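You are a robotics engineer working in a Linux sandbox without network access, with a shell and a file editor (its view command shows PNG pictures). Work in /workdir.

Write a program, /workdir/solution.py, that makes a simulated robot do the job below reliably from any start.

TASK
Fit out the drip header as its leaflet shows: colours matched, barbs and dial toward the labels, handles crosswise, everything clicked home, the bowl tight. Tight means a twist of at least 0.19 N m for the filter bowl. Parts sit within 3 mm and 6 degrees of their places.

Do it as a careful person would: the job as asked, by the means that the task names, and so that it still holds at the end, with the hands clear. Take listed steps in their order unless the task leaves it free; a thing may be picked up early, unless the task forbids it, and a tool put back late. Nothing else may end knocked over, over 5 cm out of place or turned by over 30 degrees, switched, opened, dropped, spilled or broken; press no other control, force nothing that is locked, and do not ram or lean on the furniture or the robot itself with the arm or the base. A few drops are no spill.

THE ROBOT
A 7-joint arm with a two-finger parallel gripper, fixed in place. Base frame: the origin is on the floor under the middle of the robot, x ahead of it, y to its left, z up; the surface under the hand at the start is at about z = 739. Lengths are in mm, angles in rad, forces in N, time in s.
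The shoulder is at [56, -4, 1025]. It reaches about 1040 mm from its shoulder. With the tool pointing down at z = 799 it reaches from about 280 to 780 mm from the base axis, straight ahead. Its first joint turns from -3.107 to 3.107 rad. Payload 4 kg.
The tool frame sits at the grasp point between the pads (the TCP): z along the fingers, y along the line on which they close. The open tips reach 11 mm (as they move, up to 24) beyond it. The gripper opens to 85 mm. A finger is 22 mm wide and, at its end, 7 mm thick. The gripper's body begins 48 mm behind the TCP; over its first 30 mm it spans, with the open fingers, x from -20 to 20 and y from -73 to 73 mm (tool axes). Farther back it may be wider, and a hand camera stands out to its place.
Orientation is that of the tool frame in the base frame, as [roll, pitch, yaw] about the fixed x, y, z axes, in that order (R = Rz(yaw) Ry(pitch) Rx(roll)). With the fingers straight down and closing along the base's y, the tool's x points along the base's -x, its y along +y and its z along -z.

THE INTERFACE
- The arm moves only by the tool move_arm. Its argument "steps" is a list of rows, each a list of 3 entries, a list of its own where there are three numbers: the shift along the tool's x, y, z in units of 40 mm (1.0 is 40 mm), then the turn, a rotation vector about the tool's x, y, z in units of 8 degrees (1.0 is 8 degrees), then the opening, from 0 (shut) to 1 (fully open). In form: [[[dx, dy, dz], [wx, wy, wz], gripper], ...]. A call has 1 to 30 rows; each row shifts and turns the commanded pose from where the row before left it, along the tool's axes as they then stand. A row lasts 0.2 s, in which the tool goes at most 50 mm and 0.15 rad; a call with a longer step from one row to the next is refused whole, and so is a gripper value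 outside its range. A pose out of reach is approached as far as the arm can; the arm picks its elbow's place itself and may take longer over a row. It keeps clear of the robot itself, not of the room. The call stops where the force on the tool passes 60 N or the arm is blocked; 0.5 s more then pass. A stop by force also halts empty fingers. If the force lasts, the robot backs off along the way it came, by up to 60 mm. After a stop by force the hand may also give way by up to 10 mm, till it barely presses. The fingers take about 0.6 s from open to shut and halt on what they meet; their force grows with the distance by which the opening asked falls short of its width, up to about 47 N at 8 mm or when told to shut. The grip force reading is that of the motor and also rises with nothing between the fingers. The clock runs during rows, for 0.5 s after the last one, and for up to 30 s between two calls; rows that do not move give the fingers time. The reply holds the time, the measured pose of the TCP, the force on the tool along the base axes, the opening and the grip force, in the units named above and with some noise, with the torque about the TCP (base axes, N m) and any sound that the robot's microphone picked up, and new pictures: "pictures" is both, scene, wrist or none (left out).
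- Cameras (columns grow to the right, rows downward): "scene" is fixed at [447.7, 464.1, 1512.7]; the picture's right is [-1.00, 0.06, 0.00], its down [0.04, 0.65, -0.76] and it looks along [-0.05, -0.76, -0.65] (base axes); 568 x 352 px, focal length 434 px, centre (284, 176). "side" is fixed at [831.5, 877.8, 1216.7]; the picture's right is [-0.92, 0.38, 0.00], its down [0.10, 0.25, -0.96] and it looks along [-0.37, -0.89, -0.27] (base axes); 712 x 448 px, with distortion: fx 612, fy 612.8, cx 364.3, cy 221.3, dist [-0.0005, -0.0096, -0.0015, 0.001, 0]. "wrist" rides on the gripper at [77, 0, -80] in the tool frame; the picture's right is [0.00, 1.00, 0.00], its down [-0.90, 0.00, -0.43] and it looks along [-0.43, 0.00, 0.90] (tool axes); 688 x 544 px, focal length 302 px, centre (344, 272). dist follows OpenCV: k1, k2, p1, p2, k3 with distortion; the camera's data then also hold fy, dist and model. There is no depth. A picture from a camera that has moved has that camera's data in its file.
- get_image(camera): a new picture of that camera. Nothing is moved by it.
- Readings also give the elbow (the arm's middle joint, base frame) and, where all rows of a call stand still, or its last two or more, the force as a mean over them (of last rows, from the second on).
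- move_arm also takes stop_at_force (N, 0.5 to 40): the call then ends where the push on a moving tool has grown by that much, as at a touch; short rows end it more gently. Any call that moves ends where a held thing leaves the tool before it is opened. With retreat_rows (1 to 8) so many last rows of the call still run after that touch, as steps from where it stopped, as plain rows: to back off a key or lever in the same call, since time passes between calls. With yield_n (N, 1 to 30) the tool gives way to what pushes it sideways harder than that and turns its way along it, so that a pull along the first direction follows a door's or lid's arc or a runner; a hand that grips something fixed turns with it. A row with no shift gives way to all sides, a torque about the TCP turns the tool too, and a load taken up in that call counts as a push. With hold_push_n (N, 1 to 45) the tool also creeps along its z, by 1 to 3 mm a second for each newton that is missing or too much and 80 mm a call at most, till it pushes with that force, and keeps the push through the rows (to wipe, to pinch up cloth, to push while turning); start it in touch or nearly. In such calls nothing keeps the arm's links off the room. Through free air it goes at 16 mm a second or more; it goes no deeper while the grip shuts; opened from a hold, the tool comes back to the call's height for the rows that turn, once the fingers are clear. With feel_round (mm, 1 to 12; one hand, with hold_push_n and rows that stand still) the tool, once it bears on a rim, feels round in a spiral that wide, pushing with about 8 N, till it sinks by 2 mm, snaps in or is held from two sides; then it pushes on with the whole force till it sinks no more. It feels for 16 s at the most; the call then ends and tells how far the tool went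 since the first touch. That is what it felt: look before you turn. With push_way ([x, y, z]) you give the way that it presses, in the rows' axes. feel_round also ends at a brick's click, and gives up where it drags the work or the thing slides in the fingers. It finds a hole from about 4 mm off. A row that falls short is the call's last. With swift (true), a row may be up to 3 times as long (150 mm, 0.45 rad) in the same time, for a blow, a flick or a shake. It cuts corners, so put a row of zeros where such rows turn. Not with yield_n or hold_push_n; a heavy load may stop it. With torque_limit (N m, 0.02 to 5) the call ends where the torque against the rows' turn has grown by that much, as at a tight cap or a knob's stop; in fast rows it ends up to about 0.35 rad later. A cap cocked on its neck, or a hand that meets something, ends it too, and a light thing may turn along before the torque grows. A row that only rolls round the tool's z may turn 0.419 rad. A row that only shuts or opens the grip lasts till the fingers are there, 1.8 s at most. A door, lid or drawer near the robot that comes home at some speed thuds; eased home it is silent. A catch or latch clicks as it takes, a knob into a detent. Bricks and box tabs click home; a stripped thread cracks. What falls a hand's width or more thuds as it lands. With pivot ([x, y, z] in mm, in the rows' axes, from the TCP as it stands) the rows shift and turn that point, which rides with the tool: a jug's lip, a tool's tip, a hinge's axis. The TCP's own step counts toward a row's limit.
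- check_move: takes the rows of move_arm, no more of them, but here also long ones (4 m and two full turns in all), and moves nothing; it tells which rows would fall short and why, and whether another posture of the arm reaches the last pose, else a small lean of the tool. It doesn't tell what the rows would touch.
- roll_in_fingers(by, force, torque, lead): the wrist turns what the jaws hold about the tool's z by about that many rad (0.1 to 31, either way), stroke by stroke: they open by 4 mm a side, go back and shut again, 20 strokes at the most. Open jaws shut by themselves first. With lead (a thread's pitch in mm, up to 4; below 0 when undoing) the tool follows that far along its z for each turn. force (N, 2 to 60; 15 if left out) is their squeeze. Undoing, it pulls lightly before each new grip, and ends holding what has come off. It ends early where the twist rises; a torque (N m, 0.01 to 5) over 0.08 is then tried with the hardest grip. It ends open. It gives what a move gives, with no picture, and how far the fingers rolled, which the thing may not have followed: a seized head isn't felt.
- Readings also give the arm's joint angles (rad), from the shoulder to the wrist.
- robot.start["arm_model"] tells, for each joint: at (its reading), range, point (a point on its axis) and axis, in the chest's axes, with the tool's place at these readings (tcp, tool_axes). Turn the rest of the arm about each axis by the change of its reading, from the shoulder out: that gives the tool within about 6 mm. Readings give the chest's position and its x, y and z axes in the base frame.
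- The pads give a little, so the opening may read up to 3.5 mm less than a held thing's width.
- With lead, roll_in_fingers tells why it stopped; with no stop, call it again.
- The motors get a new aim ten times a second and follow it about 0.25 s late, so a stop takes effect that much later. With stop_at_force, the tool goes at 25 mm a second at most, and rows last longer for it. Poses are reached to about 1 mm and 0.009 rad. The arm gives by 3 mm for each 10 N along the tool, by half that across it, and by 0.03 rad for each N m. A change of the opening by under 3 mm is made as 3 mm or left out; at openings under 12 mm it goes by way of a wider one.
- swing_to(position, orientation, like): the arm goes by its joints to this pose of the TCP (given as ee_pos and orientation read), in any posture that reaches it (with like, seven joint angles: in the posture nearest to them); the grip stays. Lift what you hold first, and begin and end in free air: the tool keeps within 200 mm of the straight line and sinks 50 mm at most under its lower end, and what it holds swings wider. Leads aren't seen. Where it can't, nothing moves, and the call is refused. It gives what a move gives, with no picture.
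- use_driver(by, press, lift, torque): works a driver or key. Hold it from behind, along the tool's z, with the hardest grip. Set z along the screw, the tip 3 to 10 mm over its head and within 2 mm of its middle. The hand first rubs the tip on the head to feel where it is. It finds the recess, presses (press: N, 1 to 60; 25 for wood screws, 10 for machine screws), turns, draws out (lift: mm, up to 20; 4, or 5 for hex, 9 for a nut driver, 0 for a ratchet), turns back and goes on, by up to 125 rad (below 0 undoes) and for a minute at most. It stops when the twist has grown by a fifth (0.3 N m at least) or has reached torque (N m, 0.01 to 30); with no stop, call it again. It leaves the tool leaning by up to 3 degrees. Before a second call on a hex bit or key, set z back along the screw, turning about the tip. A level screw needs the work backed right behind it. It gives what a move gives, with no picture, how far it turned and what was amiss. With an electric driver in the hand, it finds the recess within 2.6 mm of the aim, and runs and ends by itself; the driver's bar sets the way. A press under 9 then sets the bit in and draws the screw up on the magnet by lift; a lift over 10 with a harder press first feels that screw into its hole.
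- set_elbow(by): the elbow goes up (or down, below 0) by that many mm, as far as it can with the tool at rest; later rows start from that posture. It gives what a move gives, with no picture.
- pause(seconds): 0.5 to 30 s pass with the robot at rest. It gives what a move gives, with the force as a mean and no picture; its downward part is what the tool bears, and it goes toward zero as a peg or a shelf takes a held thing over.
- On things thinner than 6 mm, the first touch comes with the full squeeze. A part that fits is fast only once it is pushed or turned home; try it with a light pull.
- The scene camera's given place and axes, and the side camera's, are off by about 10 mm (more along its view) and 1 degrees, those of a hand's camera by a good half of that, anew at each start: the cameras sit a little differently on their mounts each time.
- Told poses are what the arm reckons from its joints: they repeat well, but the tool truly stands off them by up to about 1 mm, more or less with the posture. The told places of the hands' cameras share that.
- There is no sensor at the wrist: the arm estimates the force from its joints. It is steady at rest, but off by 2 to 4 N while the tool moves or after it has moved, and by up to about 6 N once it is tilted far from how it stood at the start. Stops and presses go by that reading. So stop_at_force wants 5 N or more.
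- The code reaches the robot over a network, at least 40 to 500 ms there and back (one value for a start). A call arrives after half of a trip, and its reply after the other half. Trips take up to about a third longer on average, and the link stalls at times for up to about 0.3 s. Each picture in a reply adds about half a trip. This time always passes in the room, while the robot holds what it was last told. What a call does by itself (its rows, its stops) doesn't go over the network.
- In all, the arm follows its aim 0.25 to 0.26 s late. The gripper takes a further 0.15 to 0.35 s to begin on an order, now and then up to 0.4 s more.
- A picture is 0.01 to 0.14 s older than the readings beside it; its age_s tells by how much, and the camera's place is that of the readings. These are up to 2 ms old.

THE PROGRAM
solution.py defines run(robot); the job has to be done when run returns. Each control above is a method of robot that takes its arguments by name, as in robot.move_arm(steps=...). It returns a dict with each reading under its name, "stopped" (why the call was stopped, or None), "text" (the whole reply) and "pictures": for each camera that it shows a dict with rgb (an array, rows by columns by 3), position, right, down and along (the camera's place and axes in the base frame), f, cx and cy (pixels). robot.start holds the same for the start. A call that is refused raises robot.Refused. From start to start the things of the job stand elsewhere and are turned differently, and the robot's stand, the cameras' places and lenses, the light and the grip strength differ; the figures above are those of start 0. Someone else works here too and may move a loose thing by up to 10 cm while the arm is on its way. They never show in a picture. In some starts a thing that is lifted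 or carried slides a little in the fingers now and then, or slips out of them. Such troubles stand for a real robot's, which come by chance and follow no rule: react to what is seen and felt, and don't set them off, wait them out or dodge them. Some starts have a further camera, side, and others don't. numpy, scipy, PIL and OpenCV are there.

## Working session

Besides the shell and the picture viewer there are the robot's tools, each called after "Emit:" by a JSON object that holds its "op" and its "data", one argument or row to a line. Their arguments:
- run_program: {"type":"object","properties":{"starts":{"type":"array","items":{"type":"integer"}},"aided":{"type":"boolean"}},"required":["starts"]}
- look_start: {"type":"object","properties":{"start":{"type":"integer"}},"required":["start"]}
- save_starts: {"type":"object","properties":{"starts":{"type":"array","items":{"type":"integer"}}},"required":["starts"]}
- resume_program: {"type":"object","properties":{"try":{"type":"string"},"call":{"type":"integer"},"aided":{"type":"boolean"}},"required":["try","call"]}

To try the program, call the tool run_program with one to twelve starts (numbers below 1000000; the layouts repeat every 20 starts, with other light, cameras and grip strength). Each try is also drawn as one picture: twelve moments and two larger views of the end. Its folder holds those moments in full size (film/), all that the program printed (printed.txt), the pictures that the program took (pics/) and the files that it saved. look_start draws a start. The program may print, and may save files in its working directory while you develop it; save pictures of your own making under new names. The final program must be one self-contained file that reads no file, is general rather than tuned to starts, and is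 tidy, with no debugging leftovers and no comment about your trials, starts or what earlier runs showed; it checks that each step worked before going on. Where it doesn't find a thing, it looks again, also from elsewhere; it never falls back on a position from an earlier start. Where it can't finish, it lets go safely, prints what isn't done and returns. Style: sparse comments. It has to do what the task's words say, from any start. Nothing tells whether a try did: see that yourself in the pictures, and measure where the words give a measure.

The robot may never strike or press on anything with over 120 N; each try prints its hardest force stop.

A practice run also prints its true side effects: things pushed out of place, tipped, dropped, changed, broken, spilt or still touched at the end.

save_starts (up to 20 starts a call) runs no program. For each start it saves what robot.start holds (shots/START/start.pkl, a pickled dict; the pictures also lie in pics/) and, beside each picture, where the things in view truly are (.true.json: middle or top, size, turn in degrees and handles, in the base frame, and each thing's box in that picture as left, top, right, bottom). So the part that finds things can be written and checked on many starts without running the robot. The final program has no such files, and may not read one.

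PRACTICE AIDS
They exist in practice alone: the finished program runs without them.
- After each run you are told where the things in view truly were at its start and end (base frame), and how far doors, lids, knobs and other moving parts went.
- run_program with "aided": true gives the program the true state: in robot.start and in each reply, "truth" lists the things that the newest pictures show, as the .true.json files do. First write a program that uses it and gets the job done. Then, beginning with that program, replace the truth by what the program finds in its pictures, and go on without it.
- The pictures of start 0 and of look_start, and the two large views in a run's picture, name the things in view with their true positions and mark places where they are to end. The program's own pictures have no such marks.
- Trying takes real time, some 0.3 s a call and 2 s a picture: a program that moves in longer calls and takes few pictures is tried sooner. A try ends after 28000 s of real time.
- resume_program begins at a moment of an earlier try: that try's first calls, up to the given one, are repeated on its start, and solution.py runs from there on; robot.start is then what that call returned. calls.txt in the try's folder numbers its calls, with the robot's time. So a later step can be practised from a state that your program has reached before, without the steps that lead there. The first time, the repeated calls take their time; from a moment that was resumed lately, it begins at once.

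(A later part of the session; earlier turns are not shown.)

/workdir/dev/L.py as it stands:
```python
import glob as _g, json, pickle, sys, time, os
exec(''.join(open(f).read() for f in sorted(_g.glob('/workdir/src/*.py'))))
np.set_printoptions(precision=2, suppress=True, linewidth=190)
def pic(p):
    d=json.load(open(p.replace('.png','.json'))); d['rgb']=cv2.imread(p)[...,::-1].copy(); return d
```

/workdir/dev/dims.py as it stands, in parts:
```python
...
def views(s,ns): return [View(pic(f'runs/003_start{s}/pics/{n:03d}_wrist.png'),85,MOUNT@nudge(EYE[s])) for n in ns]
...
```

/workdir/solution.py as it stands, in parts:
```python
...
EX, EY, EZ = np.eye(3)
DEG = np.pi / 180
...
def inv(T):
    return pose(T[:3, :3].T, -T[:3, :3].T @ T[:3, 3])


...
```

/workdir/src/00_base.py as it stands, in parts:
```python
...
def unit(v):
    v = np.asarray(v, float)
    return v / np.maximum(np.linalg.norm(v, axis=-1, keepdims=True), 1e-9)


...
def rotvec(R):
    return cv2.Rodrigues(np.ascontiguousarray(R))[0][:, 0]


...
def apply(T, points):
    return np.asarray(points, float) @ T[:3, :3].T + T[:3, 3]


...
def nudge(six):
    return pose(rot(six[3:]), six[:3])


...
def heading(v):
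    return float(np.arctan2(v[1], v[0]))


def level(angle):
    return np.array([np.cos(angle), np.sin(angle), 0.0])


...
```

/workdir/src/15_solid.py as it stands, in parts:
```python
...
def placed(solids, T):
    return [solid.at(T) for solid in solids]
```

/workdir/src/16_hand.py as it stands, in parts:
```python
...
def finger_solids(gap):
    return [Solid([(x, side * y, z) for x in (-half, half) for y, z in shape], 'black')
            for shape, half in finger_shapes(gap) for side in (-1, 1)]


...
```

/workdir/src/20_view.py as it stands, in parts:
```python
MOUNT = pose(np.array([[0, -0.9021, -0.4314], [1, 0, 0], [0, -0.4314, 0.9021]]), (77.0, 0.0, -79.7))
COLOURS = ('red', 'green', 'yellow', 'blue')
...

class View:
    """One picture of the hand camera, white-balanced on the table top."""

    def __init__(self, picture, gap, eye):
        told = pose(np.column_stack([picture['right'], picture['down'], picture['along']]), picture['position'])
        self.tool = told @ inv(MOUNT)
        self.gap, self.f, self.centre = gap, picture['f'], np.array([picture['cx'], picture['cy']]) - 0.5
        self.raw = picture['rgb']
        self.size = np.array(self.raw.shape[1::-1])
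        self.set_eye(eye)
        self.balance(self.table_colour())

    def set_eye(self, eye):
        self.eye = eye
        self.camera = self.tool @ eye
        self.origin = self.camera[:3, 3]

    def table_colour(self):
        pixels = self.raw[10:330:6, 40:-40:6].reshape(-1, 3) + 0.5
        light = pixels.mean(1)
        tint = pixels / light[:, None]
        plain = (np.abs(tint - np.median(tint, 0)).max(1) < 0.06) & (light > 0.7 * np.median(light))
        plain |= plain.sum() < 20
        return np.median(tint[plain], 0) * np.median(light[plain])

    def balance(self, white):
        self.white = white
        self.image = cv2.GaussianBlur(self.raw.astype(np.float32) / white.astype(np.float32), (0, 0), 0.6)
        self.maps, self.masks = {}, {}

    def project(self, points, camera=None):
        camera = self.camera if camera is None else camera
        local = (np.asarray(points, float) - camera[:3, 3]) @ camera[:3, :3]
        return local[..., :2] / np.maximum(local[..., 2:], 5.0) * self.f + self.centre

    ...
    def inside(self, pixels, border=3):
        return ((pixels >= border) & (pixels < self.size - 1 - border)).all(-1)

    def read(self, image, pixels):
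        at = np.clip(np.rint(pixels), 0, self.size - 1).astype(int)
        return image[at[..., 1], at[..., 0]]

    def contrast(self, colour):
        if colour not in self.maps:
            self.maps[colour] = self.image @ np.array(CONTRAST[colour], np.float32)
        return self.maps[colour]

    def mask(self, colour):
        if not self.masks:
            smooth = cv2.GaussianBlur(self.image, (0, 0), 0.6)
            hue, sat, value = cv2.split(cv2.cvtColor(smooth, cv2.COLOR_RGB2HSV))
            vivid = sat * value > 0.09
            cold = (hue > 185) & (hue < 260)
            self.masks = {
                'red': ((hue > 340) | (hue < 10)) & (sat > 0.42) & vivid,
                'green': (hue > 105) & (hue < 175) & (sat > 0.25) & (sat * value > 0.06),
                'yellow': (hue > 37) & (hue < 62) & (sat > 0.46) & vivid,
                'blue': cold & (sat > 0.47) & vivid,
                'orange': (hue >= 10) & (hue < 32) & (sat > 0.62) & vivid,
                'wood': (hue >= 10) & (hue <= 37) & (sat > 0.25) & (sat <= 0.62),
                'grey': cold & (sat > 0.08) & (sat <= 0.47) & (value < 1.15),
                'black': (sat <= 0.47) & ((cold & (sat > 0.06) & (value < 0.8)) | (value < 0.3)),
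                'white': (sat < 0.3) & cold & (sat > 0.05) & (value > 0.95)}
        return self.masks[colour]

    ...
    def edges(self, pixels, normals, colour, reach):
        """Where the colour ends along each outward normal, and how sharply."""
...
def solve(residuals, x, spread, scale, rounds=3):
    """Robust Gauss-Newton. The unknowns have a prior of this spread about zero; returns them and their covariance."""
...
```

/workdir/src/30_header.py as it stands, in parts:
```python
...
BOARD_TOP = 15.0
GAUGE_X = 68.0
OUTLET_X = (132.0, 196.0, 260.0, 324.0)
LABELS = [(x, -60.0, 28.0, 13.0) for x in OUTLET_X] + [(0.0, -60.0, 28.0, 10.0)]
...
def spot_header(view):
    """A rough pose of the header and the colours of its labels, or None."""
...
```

View /tmp/m.png

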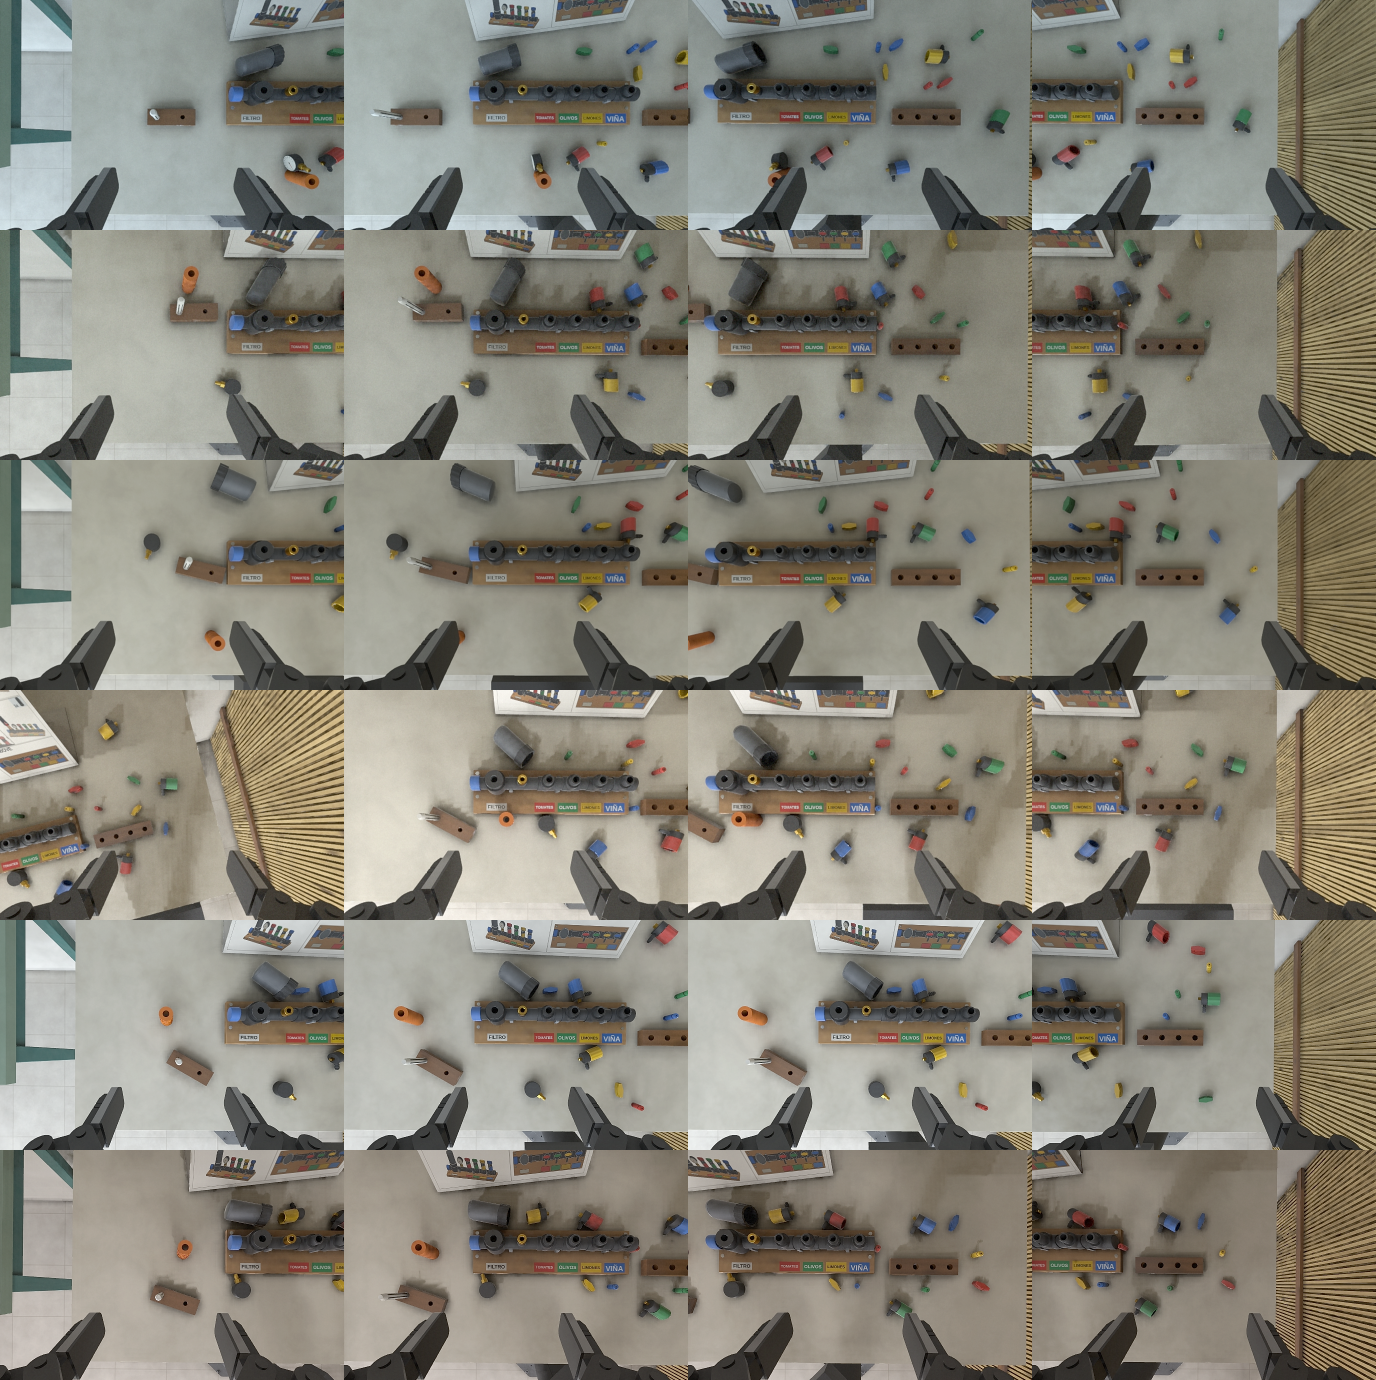

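```bash
cd /workdir && cat >> src/30_header.py <<'E'


def header_marks(colours):
    """Edges that tell where the header is: (points, tangents, colour), with the colour on the tangent's left."""
    marks = []
    for (x, y, half_x, half_y), colour in zip(LABELS, [*colours, 'white']):
        corners = np.array([(x + i * half_x, y + j * half_y, BOARD_TOP) for i, j in ((-1, -1), (1, -1), (1, 1), (-1, 1))])
        sides = np.roll(corners, -1, 0) - corners
        shares = np.linspace(0.15, 0.85, 6)[:, None, None]
        marks.append(((corners + shares * sides).reshape(-1, 3), np.tile(unit(sides), (6, 1)), colour))
    ring = np.array([level(a) for a in np.arange(20) * np.pi / 10])
    for x, z, radius in [(x, 73, 7.3) for x in OUTLET_X] + [(0, 70, 7.8), (GAUGE_X, 71, 5.3)]:
        marks.append((ring * radius + [x, 0, z], np.cross(EZ, ring), 'black'))
    return marks


def calibrate(views, header, colours):
    """The header's pose, the camera's true place on the hand, and the share of the header's edges that fit."""
    marks = header_marks(colours)
    points = np.vstack([mark[0] for mark in marks])

    def unpack(x):
        return header @ nudge([*x[:3], 0, 0, x[3]]), MOUNT @ nudge(x[4:])

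    def residuals(x):
        where, eye = unpack(x)
        gaps = [((view.project(apply(where, points), view.tool @ eye) - found) * normals).sum(1)
                for view, (found, normals, _) in zip(views, data)]
        return np.concatenate(gaps), np.concatenate([trust for _, _, trust in data])

    x = np.zeros(10)
    for reach in (16, 12, 8, 5, 4, 3, 2, 2):
        (where, eye), data = unpack(x), []
        for view in views:
            view.set_eye(eye)
            rows = []
            for spots, tangents, colour in marks:
                pixels = view.project(apply(where, spots))
                normals = unit(view.project(apply(where, spots + tangents)) - pixels)[:, ::-1] * [-1, 1]
                found, strength = view.edges(pixels, normals, colour, reach)
                seen = view.inside(pixels) & ~view.read(view.hand, pixels) & (colour != 'black' or reach < 5)
                rows.append((found, normals, seen * (strength > 0.08) * 2.0))
            data.append([np.concatenate(column) for column in zip(*rows)])
        x, _ = solve(residuals, x, [20, 20, 1, 0.05, 6, 6, 6, 0.015, 0.015, 0.015], max(reach / 3, 0.6), 1)
    gaps, trust = residuals(x)
    return *unpack(x), ((np.abs(gaps) < 1) & (trust > 0)).mean()
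E
python3 - <<'E'
p='/workdir/src/20_view.py'; s=open(p).read()
s=s.replace("""        self.origin = self.camera[:3, 3]

""","""        self.origin = self.camera[:3, 3]
        self.fingers = placed(finger_solids(round(self.gap)), self.tool)
        self.hand = self.paint(self.fingers, 7)

""",1)
s=s.replace("""    def contrast(self, colour):""","""    def paint(self, solids, grow=0):
        \"\"\"The pixels that these solids cover.\"\"\"
        canvas = np.zeros(self.raw.shape[:2], np.uint8)
        for solid in solids:
            ahead = (solid.corners - self.origin) @ self.camera[:3, 2] > 5
            if ahead.sum() > 2:
                fill(canvas, self.project(solid.corners[ahead]), 1)
        return cv2.dilate(canvas, np.ones((2 * grow + 1,) * 2)) > 0

    def contrast(self, colour):""",1)
s=s.replace("""class View:""","""def fill(canvas, pixels, value):
    hull = cv2.convexHull(np.rint(pixels.clip(-5000, 5000) * 8).astype(np.int32))
    cv2.fillConvexPoly(canvas, hull, value, shift=3)


class View:""",1)
open(p,'w').write(s)
E
cat > dev/t_cal.py <<'E'
exec(open('/workdir/dev/L.py').read())
cal=pickle.load(open('dev/cal004.pkl','rb')); new={}
for s in (0,5,6,10,13,14):
    H,pics=pickle.load(open(f'runs/004_start{s}/data.pkl','rb'))
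    vs=[View(p,gap,MOUNT) for tag,gap,p,T in pics if tag=='calib' or (tag=='finger' and gap>80)]
    vs=[v for i,v in enumerate(vs) if i==0 or np.abs(v.tool-vs[i-1].tool).max()>5]
    H0=spot_header(vs[0])[0]
    t=time.time(); Hh,eye,q=calibrate(vs,H0,COLOURS); E=inv(MOUNT)@eye; new[s]=(Hh,eye)
    print(s,len(vs),round(q,2),Hh[:3,3],round(heading(Hh[:3,0])/DEG,2),'dH',(inv(cal[s][0])@Hh)[:3,3],'eye',E[:3,3],rotvec(E[:3,:3])/DEG,'deye',E[:3,3]-cal[s][1][:3],(rotvec(E[:3,:3])-cal[s][1][3:])/DEG,round(time.time()-t,2))
pickle.dump(new,open('dev/cal004b.pkl','wb'))
E
python3 dev/t_cal.py
```

```text
0 3 0.87 [ 575.33 -221.61  737.87] -135.27 dH [-0.15  0.08 -0.54] eye [-3.97  1.84  5.67] [0.41 0.24 0.04] deye [-0.67  1.27 -0.12] [0.26 0.1  0.18] 0.11
5 3 0.86 [ 574.58 -220.07  738.77] -134.71 dH [-0.01 -0.46 -0.55] eye [-0.96  2.14  3.36] [-0.18  0.82  0.17] deye [-1.21  0.78 -0.12] [ 0.19  0.25 -0.1 ] 0.08
6 3 0.87 [513.05 200.18 738.98] -89.87 dH [ 0.04 -0.41 -0.45] eye [-1.09  5.46  4.51] [ 0.01  0.18 -0.06] deye [-0.96  0.79 -0.26] [ 0.17  0.2  -0.05] 0.08
10 5 0.75 [513.64 549.8  738.6 ] -90.01 dH [ 0.18 -0.05 -0.49] eye [-0.68  3.53 -0.74] [-0.24  0.19  0.12] deye [-0.23 -0.45  0.07] [-0.12  0.04  0.04] 0.15
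13 3 0.84 [562.9  300.24 739.06] -90.03 dH [ 0.01 -0.36 -0.13] eye [ -2.78  -2.03 -11.25] [-0.08  0.35  0.02] deye [-0.9   0.62 -0.35] [ 0.12  0.17 -0.04] 0.08
14 3 0.58 [ 578.08 -229.83  737.42] -137.28 dH [ 3.82  8.21 -1.65] eye [14.09  2.33  0.95] [ 0.41 -1.07  2.02] deye [ 3.43 -0.94  0.58] [ 0.33 -0.64  2.08] 0.12
```

```bash
cd /workdir && python3 - <<'E'
p='/workdir/src/30_header.py'; s=open(p).read()
a=s.index("def calibrate(")
s=s[:a]+'''def find_marks(view, header, marks, reach):
    rows = []
    for spots, tangents, colour in marks:
        pixels = view.project(apply(header, spots))
        normals = unit(view.project(apply(header, spots + tangents)) - pixels)[:, ::-1] * [-1, 1]
        found, strength = view.edges(pixels, normals, colour, reach)
        seen = view.inside(pixels) & ~view.read(view.hand, pixels) & (colour != 'black' or reach < 5)
        rows.append((spots, found, normals, seen * (strength > 0.08) * 2.0))
    return [np.concatenate(column) for column in zip(*rows)]


def fit_marks(views, edges, header, scale):
    """The header's pose and the camera's place on the hand that explain these edges, and the share that they do."""
    def unpack(x):
        return header @ nudge([*x[:3], 0, 0, x[3]]), MOUNT @ nudge(x[4:])

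    def residuals(x):
        where, eye = unpack(x)
        gaps = [((view.project(apply(where, spots), view.tool @ eye) - found) * normals).sum(1)
                for view, (spots, found, normals, _) in zip(views, edges)]
        return np.concatenate(gaps), np.concatenate([trust for *_, trust in edges])

    x = np.zeros(10)
    for wide in (30, 5, scale):
        x, _ = solve(residuals, x, [20, 20, 1, 0.05, 6, 6, 6, 0.015, 0.015, 0.015], wide, 1)
    gaps, trust = residuals(x)
    where, eye = unpack(x)
    for view in views:
        view.set_eye(eye)
    return where, eye, np.mean(np.abs(gaps[trust > 0]) < 1)


def calibrate(views, colours):
    """The header's pose, the camera's true place on the hand, and how well they fit; None without enough views."""
    marks, used, edges = header_marks(colours), [], []
    for view in views:
        spotted = spot_header(view)
        if spotted and spotted[1] == colours:
            header = spotted[0]
            for reach in (8, 5, 3):
                found = find_marks(view, header, marks, reach)
                header, _, share = fit_marks([view], [found], header, reach / 3)
            if share > 0.7:
                used.append(view)
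                edges.append(found)
    if len(used) < 3:
        return None
    header = fit_marks(used, edges, header, 1.0)[0]
    return fit_marks(used, [find_marks(view, header, marks, 2.5) for view in used], header, 0.7)
'''
open(p,'w').write(s)
p='/workdir/dev/t_cal.py'; s=open(p).read()
s=s.replace("calibrate(vs,H0,COLOURS)","calibrate(vs,list(COLOURS))").replace("tag=='calib' or","tag in sys.argv or")
open(p,'w').write(s)
E
python3 dev/t_cal.py calib; python3 dev/t_cal.py calib survey find
```

```text
0 3 0.95 [ 575.32 -221.61  737.78] -135.27 dH [-0.15  0.08 -0.62] eye [-3.93  1.64  5.75] [0.36 0.23 0.03] deye [-0.63  1.07 -0.04] [0.21 0.09 0.18] 0.21
5 3 0.96 [ 574.57 -220.04  738.78] -134.71 dH [-0.02 -0.49 -0.54] eye [-0.95  2.13  3.36] [-0.18  0.82  0.16] deye [-1.2   0.77 -0.11] [ 0.19  0.25 -0.1 ] 0.12
6 3 0.96 [512.96 200.23 739.04] -89.85 dH [-0.   -0.5  -0.38] eye [-1.08  5.54  4.51] [ 0.02  0.17 -0.08] deye [-0.94  0.88 -0.25] [ 0.19  0.19 -0.08] 0.18
10 5 0.95 [513.67 549.94 738.73] -90.01 dH [ 0.04 -0.02 -0.37] eye [-0.9   3.54 -0.95] [-0.25  0.21  0.11] deye [-0.45 -0.45 -0.13] [-0.13  0.06  0.03] 0.26
0 8 0.93 [ 574.93 -221.    737.75] -135.03 dH [-0.31 -0.63 -0.66] eye [-4.63 -0.1   5.98] [-0.09  0.36 -0.22] deye [-1.33 -0.68  0.18] [-0.24  0.22 -0.08] 0.55
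5 8 0.97 [ 574.91 -220.67  738.69] -134.93 dH [ 0.19  0.2  -0.63] eye [-0.33  1.25  3.83] [-0.39  0.71  0.35] deye [-0.58 -0.11  0.35] [-0.02  0.14  0.09] 0.43
6 8 0.97 [513.51 200.03 738.98] -90.02 dH [ 0.2   0.06 -0.45] eye [-0.93  4.62  4.73] [-0.2   0.16  0.06] deye [-0.8  -0.04 -0.04] [-0.04  0.18  0.07] 0.45
10 9 0.95 [513.62 550.   738.91] -90.01 dH [-0.02 -0.07 -0.19] eye [-0.79  3.96 -1.02] [-0.16  0.17  0.08] deye [-0.34 -0.02 -0.2 ] [-0.04  0.02  0.  ] 0.52
13 7 1.0 [562.65 300.62 740.17] -89.96 dH [-0.36 -0.61  0.98] eye [ -2.81  -1.84 -12.14] [-0.14  0.28 -0.09] deye [-0.93  0.82 -1.24] [ 0.06  0.1  -0.14] 0.43
14 8 0.97 [ 574.88 -220.77  739.75] -134.94 dH [-0.32 -0.46  0.67] eye [10.    3.71 -0.45] [ 0.1  -0.37 -0.19] deye [-0.66  0.45 -0.82] [ 0.01  0.06 -0.13] 0.45Traceback (most recent call last):
  File "/workdir/dev/t_cal.py", line 8, in <module>
    t=time.time(); Hh,eye,q=calibrate(vs,list(COLOURS)); E=inv(MOUNT)@eye; new[s]=(Hh,eye)
                   ^^^^^^^^
TypeError: cannot unpack non-iterable NoneType object
```

```bash
cd /workdir && sed -i 's/\[20, 20, 1, 0.05, 6/[20, 20, 0.4, 0.05, 6/' src/30_header.py && python3 dev/t_cal.py calib survey find && python3 - <<'E'
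exec(open('/workdir/dev/L.py').read())
out=[]
pal={'wood':(40,90,140),'black':(60,60,60),'grey':(200,130,130),'white':(255,255,255),'red':(0,0,255),'green':(0,200,0),'yellow':(0,255,255),'blue':(255,0,0),'orange':(0,128,255)}
for s in (0,5,6,10,13,14):
    H,pics=pickle.load(open(f'runs/004_start{s}/data.pkl','rb'))
    p=[p for tag,gap,p,T in pics if tag=='survey'][1]; v=View(p,85,MOUNT)
    im=np.zeros((544,688,3),np.uint8)
    for c,col in pal.items(): im[v.mask(c)]=col
    out.append(im[:400])
cv2.imwrite('/tmp/m.png',np.vstack([np.hstack(out[i:i+2]) for i in (0,2,4)]))
E
```

```text
0 8 0.93 [ 574.93 -221.    737.82] -135.03 dH [-0.31 -0.63 -0.59] eye [-4.63 -0.06  5.91] [-0.08  0.36 -0.22] deye [-1.33 -0.64  0.11] [-0.23  0.22 -0.08] 0.8
5 8 0.97 [ 574.91 -220.67  738.71] -134.93 dH [ 0.19  0.19 -0.61] eye [-0.33  1.26  3.81] [-0.39  0.71  0.35] deye [-0.58 -0.1   0.34] [-0.01  0.14  0.09] 0.58
6 8 0.97 [513.51 200.03 738.97] -90.02 dH [ 0.2   0.06 -0.45] eye [-0.93  4.62  4.73] [-0.2   0.16  0.06] deye [-0.8  -0.04 -0.03] [-0.04  0.18  0.07] 0.57
10 9 0.95 [513.62 550.   738.9 ] -90.01 dH [-0.02 -0.07 -0.19] eye [-0.79  3.96 -1.01] [-0.16  0.17  0.08] deye [-0.34 -0.03 -0.2 ] [-0.04  0.02  0.  ] 0.63
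13 7 1.0 [562.67 300.5  739.68] -89.96 dH [-0.24 -0.59  0.49] eye [ -2.7   -2.16 -11.67] [-0.18  0.28 -0.09] deye [-0.82  0.5  -0.77] [ 0.02  0.1  -0.14] 0.55
14 8 0.97 [ 574.86 -220.81  739.53] -134.94 dH [-0.27 -0.45  0.46] eye [10.05  3.55 -0.25] [ 0.08 -0.37 -0.19] deye [-0.61  0.29 -0.62] [-0.01  0.06 -0.13] 0.53
```

View /tmp/m.png

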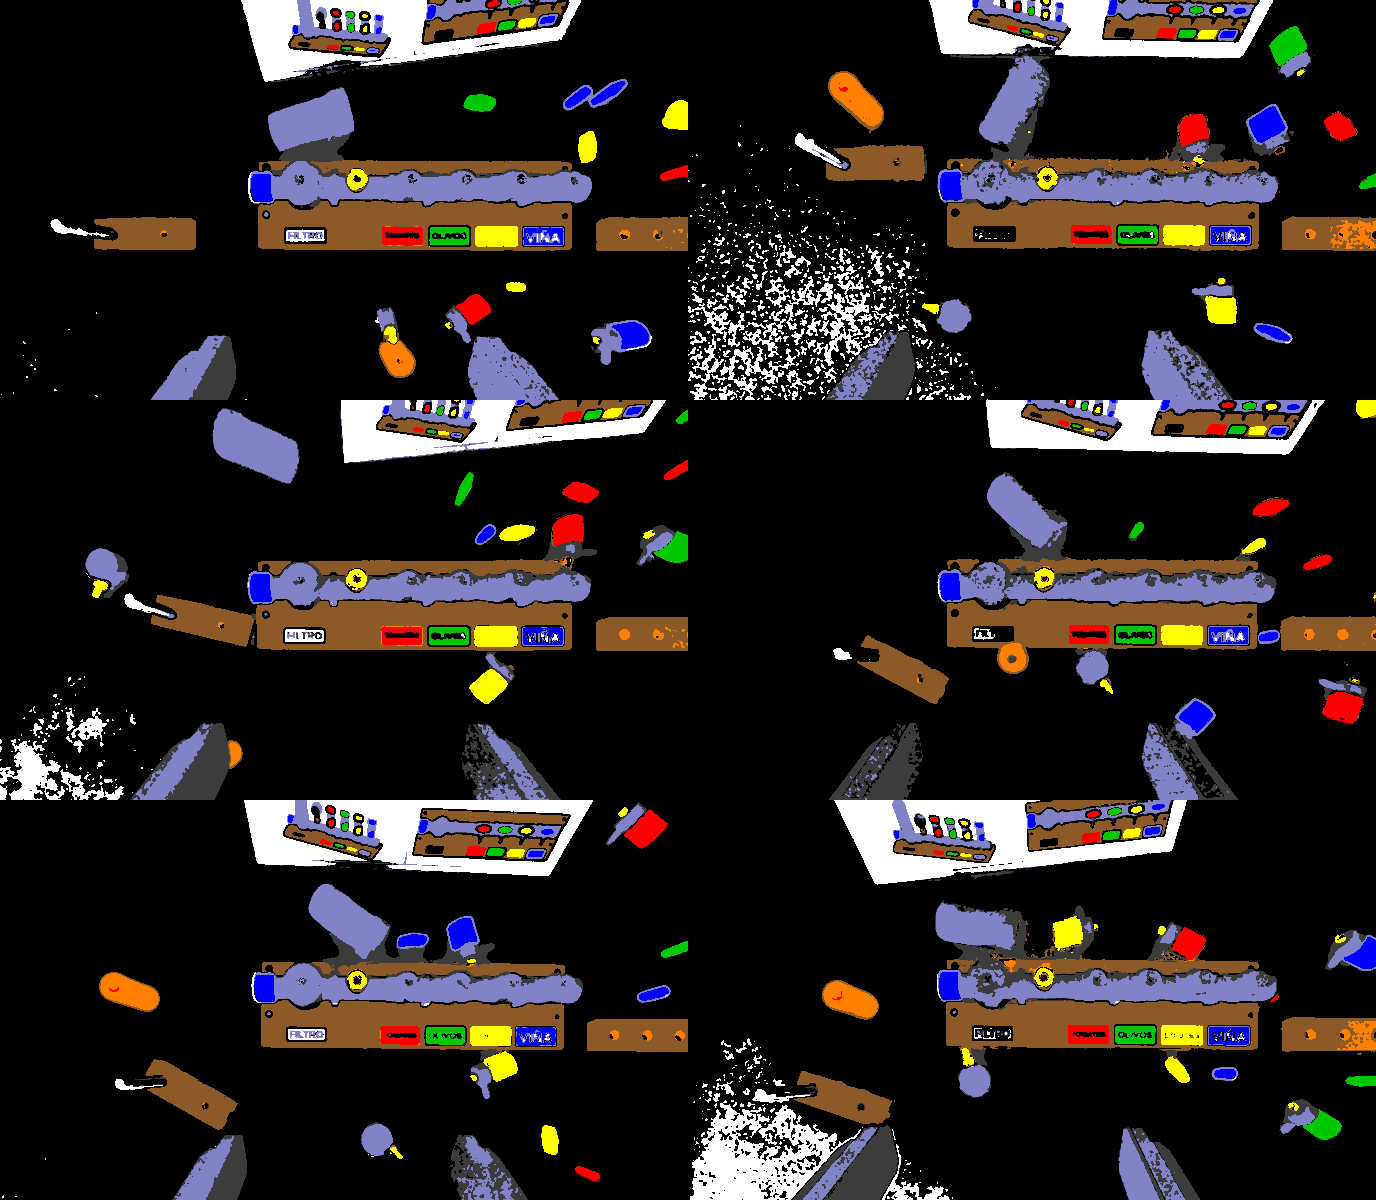

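```bash
cd /workdir && python3 - <<'E'
exec(open('/workdir/dev/L.py').read())
for s in (0,5,10,14):
    H,pics=pickle.load(open(f'runs/004_start{s}/data.pkl','rb'))
    print(s,[tuple(View(p,85,MOUNT).white.round().astype(int).tolist()) for tag,gap,p,T in pics if tag!='hand'][:11])
for d in ('002_start0','003_start6'):
    print([tuple(View(pic(f),85,MOUNT).white.round().astype(int).tolist()) for f in sorted(_g.glob(f'runs/{d}/pics/*wrist.png'))][:22])
E
```

```text
0 [(139, 152, 151), (130, 142, 140), (123, 134, 129), (91, 98, 93), (109, 118, 112), (105, 113, 108), (90, 96, 89), (120, 131, 128), (122, 133, 130), (115, 125, 122), (119, 129, 126)]
5 [(155, 158, 146), (148, 151, 138), (113, 113, 101), (97, 96, 84), (97, 96, 83), (101, 100, 88), (87, 85, 72), (119, 119, 107), (121, 121, 108), (113, 113, 102), (113, 113, 101)]
10 [(124, 114, 95), (122, 113, 94), (175, 168, 150), (127, 119, 101), (119, 110, 93), (147, 141, 125), (99, 91, 75), (182, 175, 157), (155, 147, 130), (168, 162, 145), (184, 177, 159)]
14 [(148, 139, 125), (139, 130, 116), (121, 111, 98), (106, 96, 83), (101, 92, 79), (108, 99, 86), (100, 90, 76), (137, 127, 113), (122, 113, 101), (130, 121, 108), (137, 127, 114)]
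[(114, 123, 118), (131, 145, 148), (138, 153, 157), (135, 150, 154), (141, 157, 161), (141, 156, 160), (144, 159, 163), (134, 150, 154), (144, 160, 165), (136, 151, 155), (106, 116, 114), (100, 108, 104), (96, 103, 97), (93, 100, 94), (111, 121, 118), (105, 114, 110), (92, 98, 93), (77, 82, 78)]
[(113, 112, 98), (114, 111, 96), (121, 118, 102), (111, 108, 92), (123, 120, 103), (129, 125, 108), (118, 114, 98), (117, 114, 97), (117, 114, 98), (120, 118, 103), (129, 127, 111), (122, 119, 104), (129, 127, 112), (130, 128, 113), (131, 129, 113), (112, 109, 93), (154, 154, 139), (134, 133, 120), (145, 143, 128), (148, 146, 131)]
```

```bash
cd /workdir && python3 - <<'E'
p='/workdir/src/20_view.py'; s=open(p).read()
s=s.replace("def __init__(self, picture, gap, eye):","def __init__(self, picture, gap, eye, white=None):")
s=s.replace("""        self.balance(self.table_colour())
""","""        self.white, field = self.table_colour(white)
        self.image = cv2.GaussianBlur(self.raw.astype(np.float32) / field, (0, 0), 0.6)
        self.maps, self.masks = {}, {}
""")
a=s.index("    def table_colour(self):"); b=s.index("    def project(")
s=s[:a]+'''    def table_colour(self, white):
        """The table's mean colour, and a smooth picture of it as if it filled the view."""
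        logs = np.log(cv2.resize(self.raw, None, fx=1 / 8, fy=1 / 8, interpolation=cv2.INTER_AREA) + 0.5)
        v, u = np.meshgrid(*(np.linspace(-1, 1, n) for n in logs.shape[:2]), indexing='ij')
        terms = np.stack([1 + 0 * u, u, v, u * u, u * v, v * v], -1)
        free = ~self.hand[4::8, 4::8]
        base = np.median(logs[free & (v < 0.3)], 0) if white is None else np.log(white)
        weights = np.zeros((6, 3))
        for tint, light in ((0.06, 0.6), (0.045, 0.5), (0.03, 0.4), (0.025, 0.3)):
            off = logs - base - terms @ weights
            plain = free & (np.abs(off - off.mean(-1, keepdims=True)).max(-1) < tint) & (np.abs(off.mean(-1)) < light)
            A = terms[plain]
            weights = np.linalg.solve(A.T @ A + np.diag([3, 15, 15, 40, 40, 40]), A.T @ (logs[plain] - base))
        field = np.exp(base + terms @ weights).astype(np.float32)
        return np.median(field, (0, 1)), cv2.resize(field, tuple(self.size))

'''+s[b:]
s=s.replace("""'white': (sat < 0.3) & cold & (sat > 0.05) & (value > 0.95)}""","""'white': (sat < 0.3) & ((cold & (sat > 0.045) & (value > 0.95)) | ((value > 1.3) & (cold | (sat < 0.06))))}""")
open(p,'w').write(s)
E
cat > dev/masks.py <<'E'
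pal={'wood':(40,90,140),'black':(60,60,60),'grey':(200,130,130),'white':(255,255,255),'red':(0,0,255),'green':(0,200,0),'yellow':(0,255,255),'blue':(255,0,0),'orange':(0,128,255)}
def maskpic(v):
    im=np.zeros((544,688,3),np.uint8)
    for c,col in pal.items(): im[v.mask(c)]=col
    return im
def gam(v,g=0.6): return (255*(v.raw[...,::-1]/255.)**g).astype(np.uint8)
def grid(out,cols,f='/tmp/m.png'):
    out=list(out)
    while len(out)%cols: out.append(out[0]*0)
    cv2.imwrite(f,np.vstack([np.hstack(out[i:i+cols]) for i in range(0,len(out),cols)]))
E
cat >> dev/L.py <<'E'
exec(open('/workdir/dev/masks.py').read())
E
python3 - <<'E'
exec(open('/workdir/dev/L.py').read())
out=[]
for s in (0,5,6,10,13,14):
    H,pics=pickle.load(open(f'runs/004_start{s}/data.pkl','rb'))
    p=[p for tag,gap,p,T in pics if tag=='survey'][1]; v=View(p,85,MOUNT)
    out.append(maskpic(v)[:330,:460])
for n in (49,47,52): 
    v=View(pic(f'runs/003_start1/pics/{n:03d}_wrist.png'),85,MOUNT); out.append(maskpic(v)[:330,114:574])
for n in (49,47,52): 
    v=View(pic(f'runs/003_start1/pics/{n:03d}_wrist.png'),85,MOUNT); out.append(gam(v)[:330,114:574])
grid(out,3)
E
```

```text
(no output)
```

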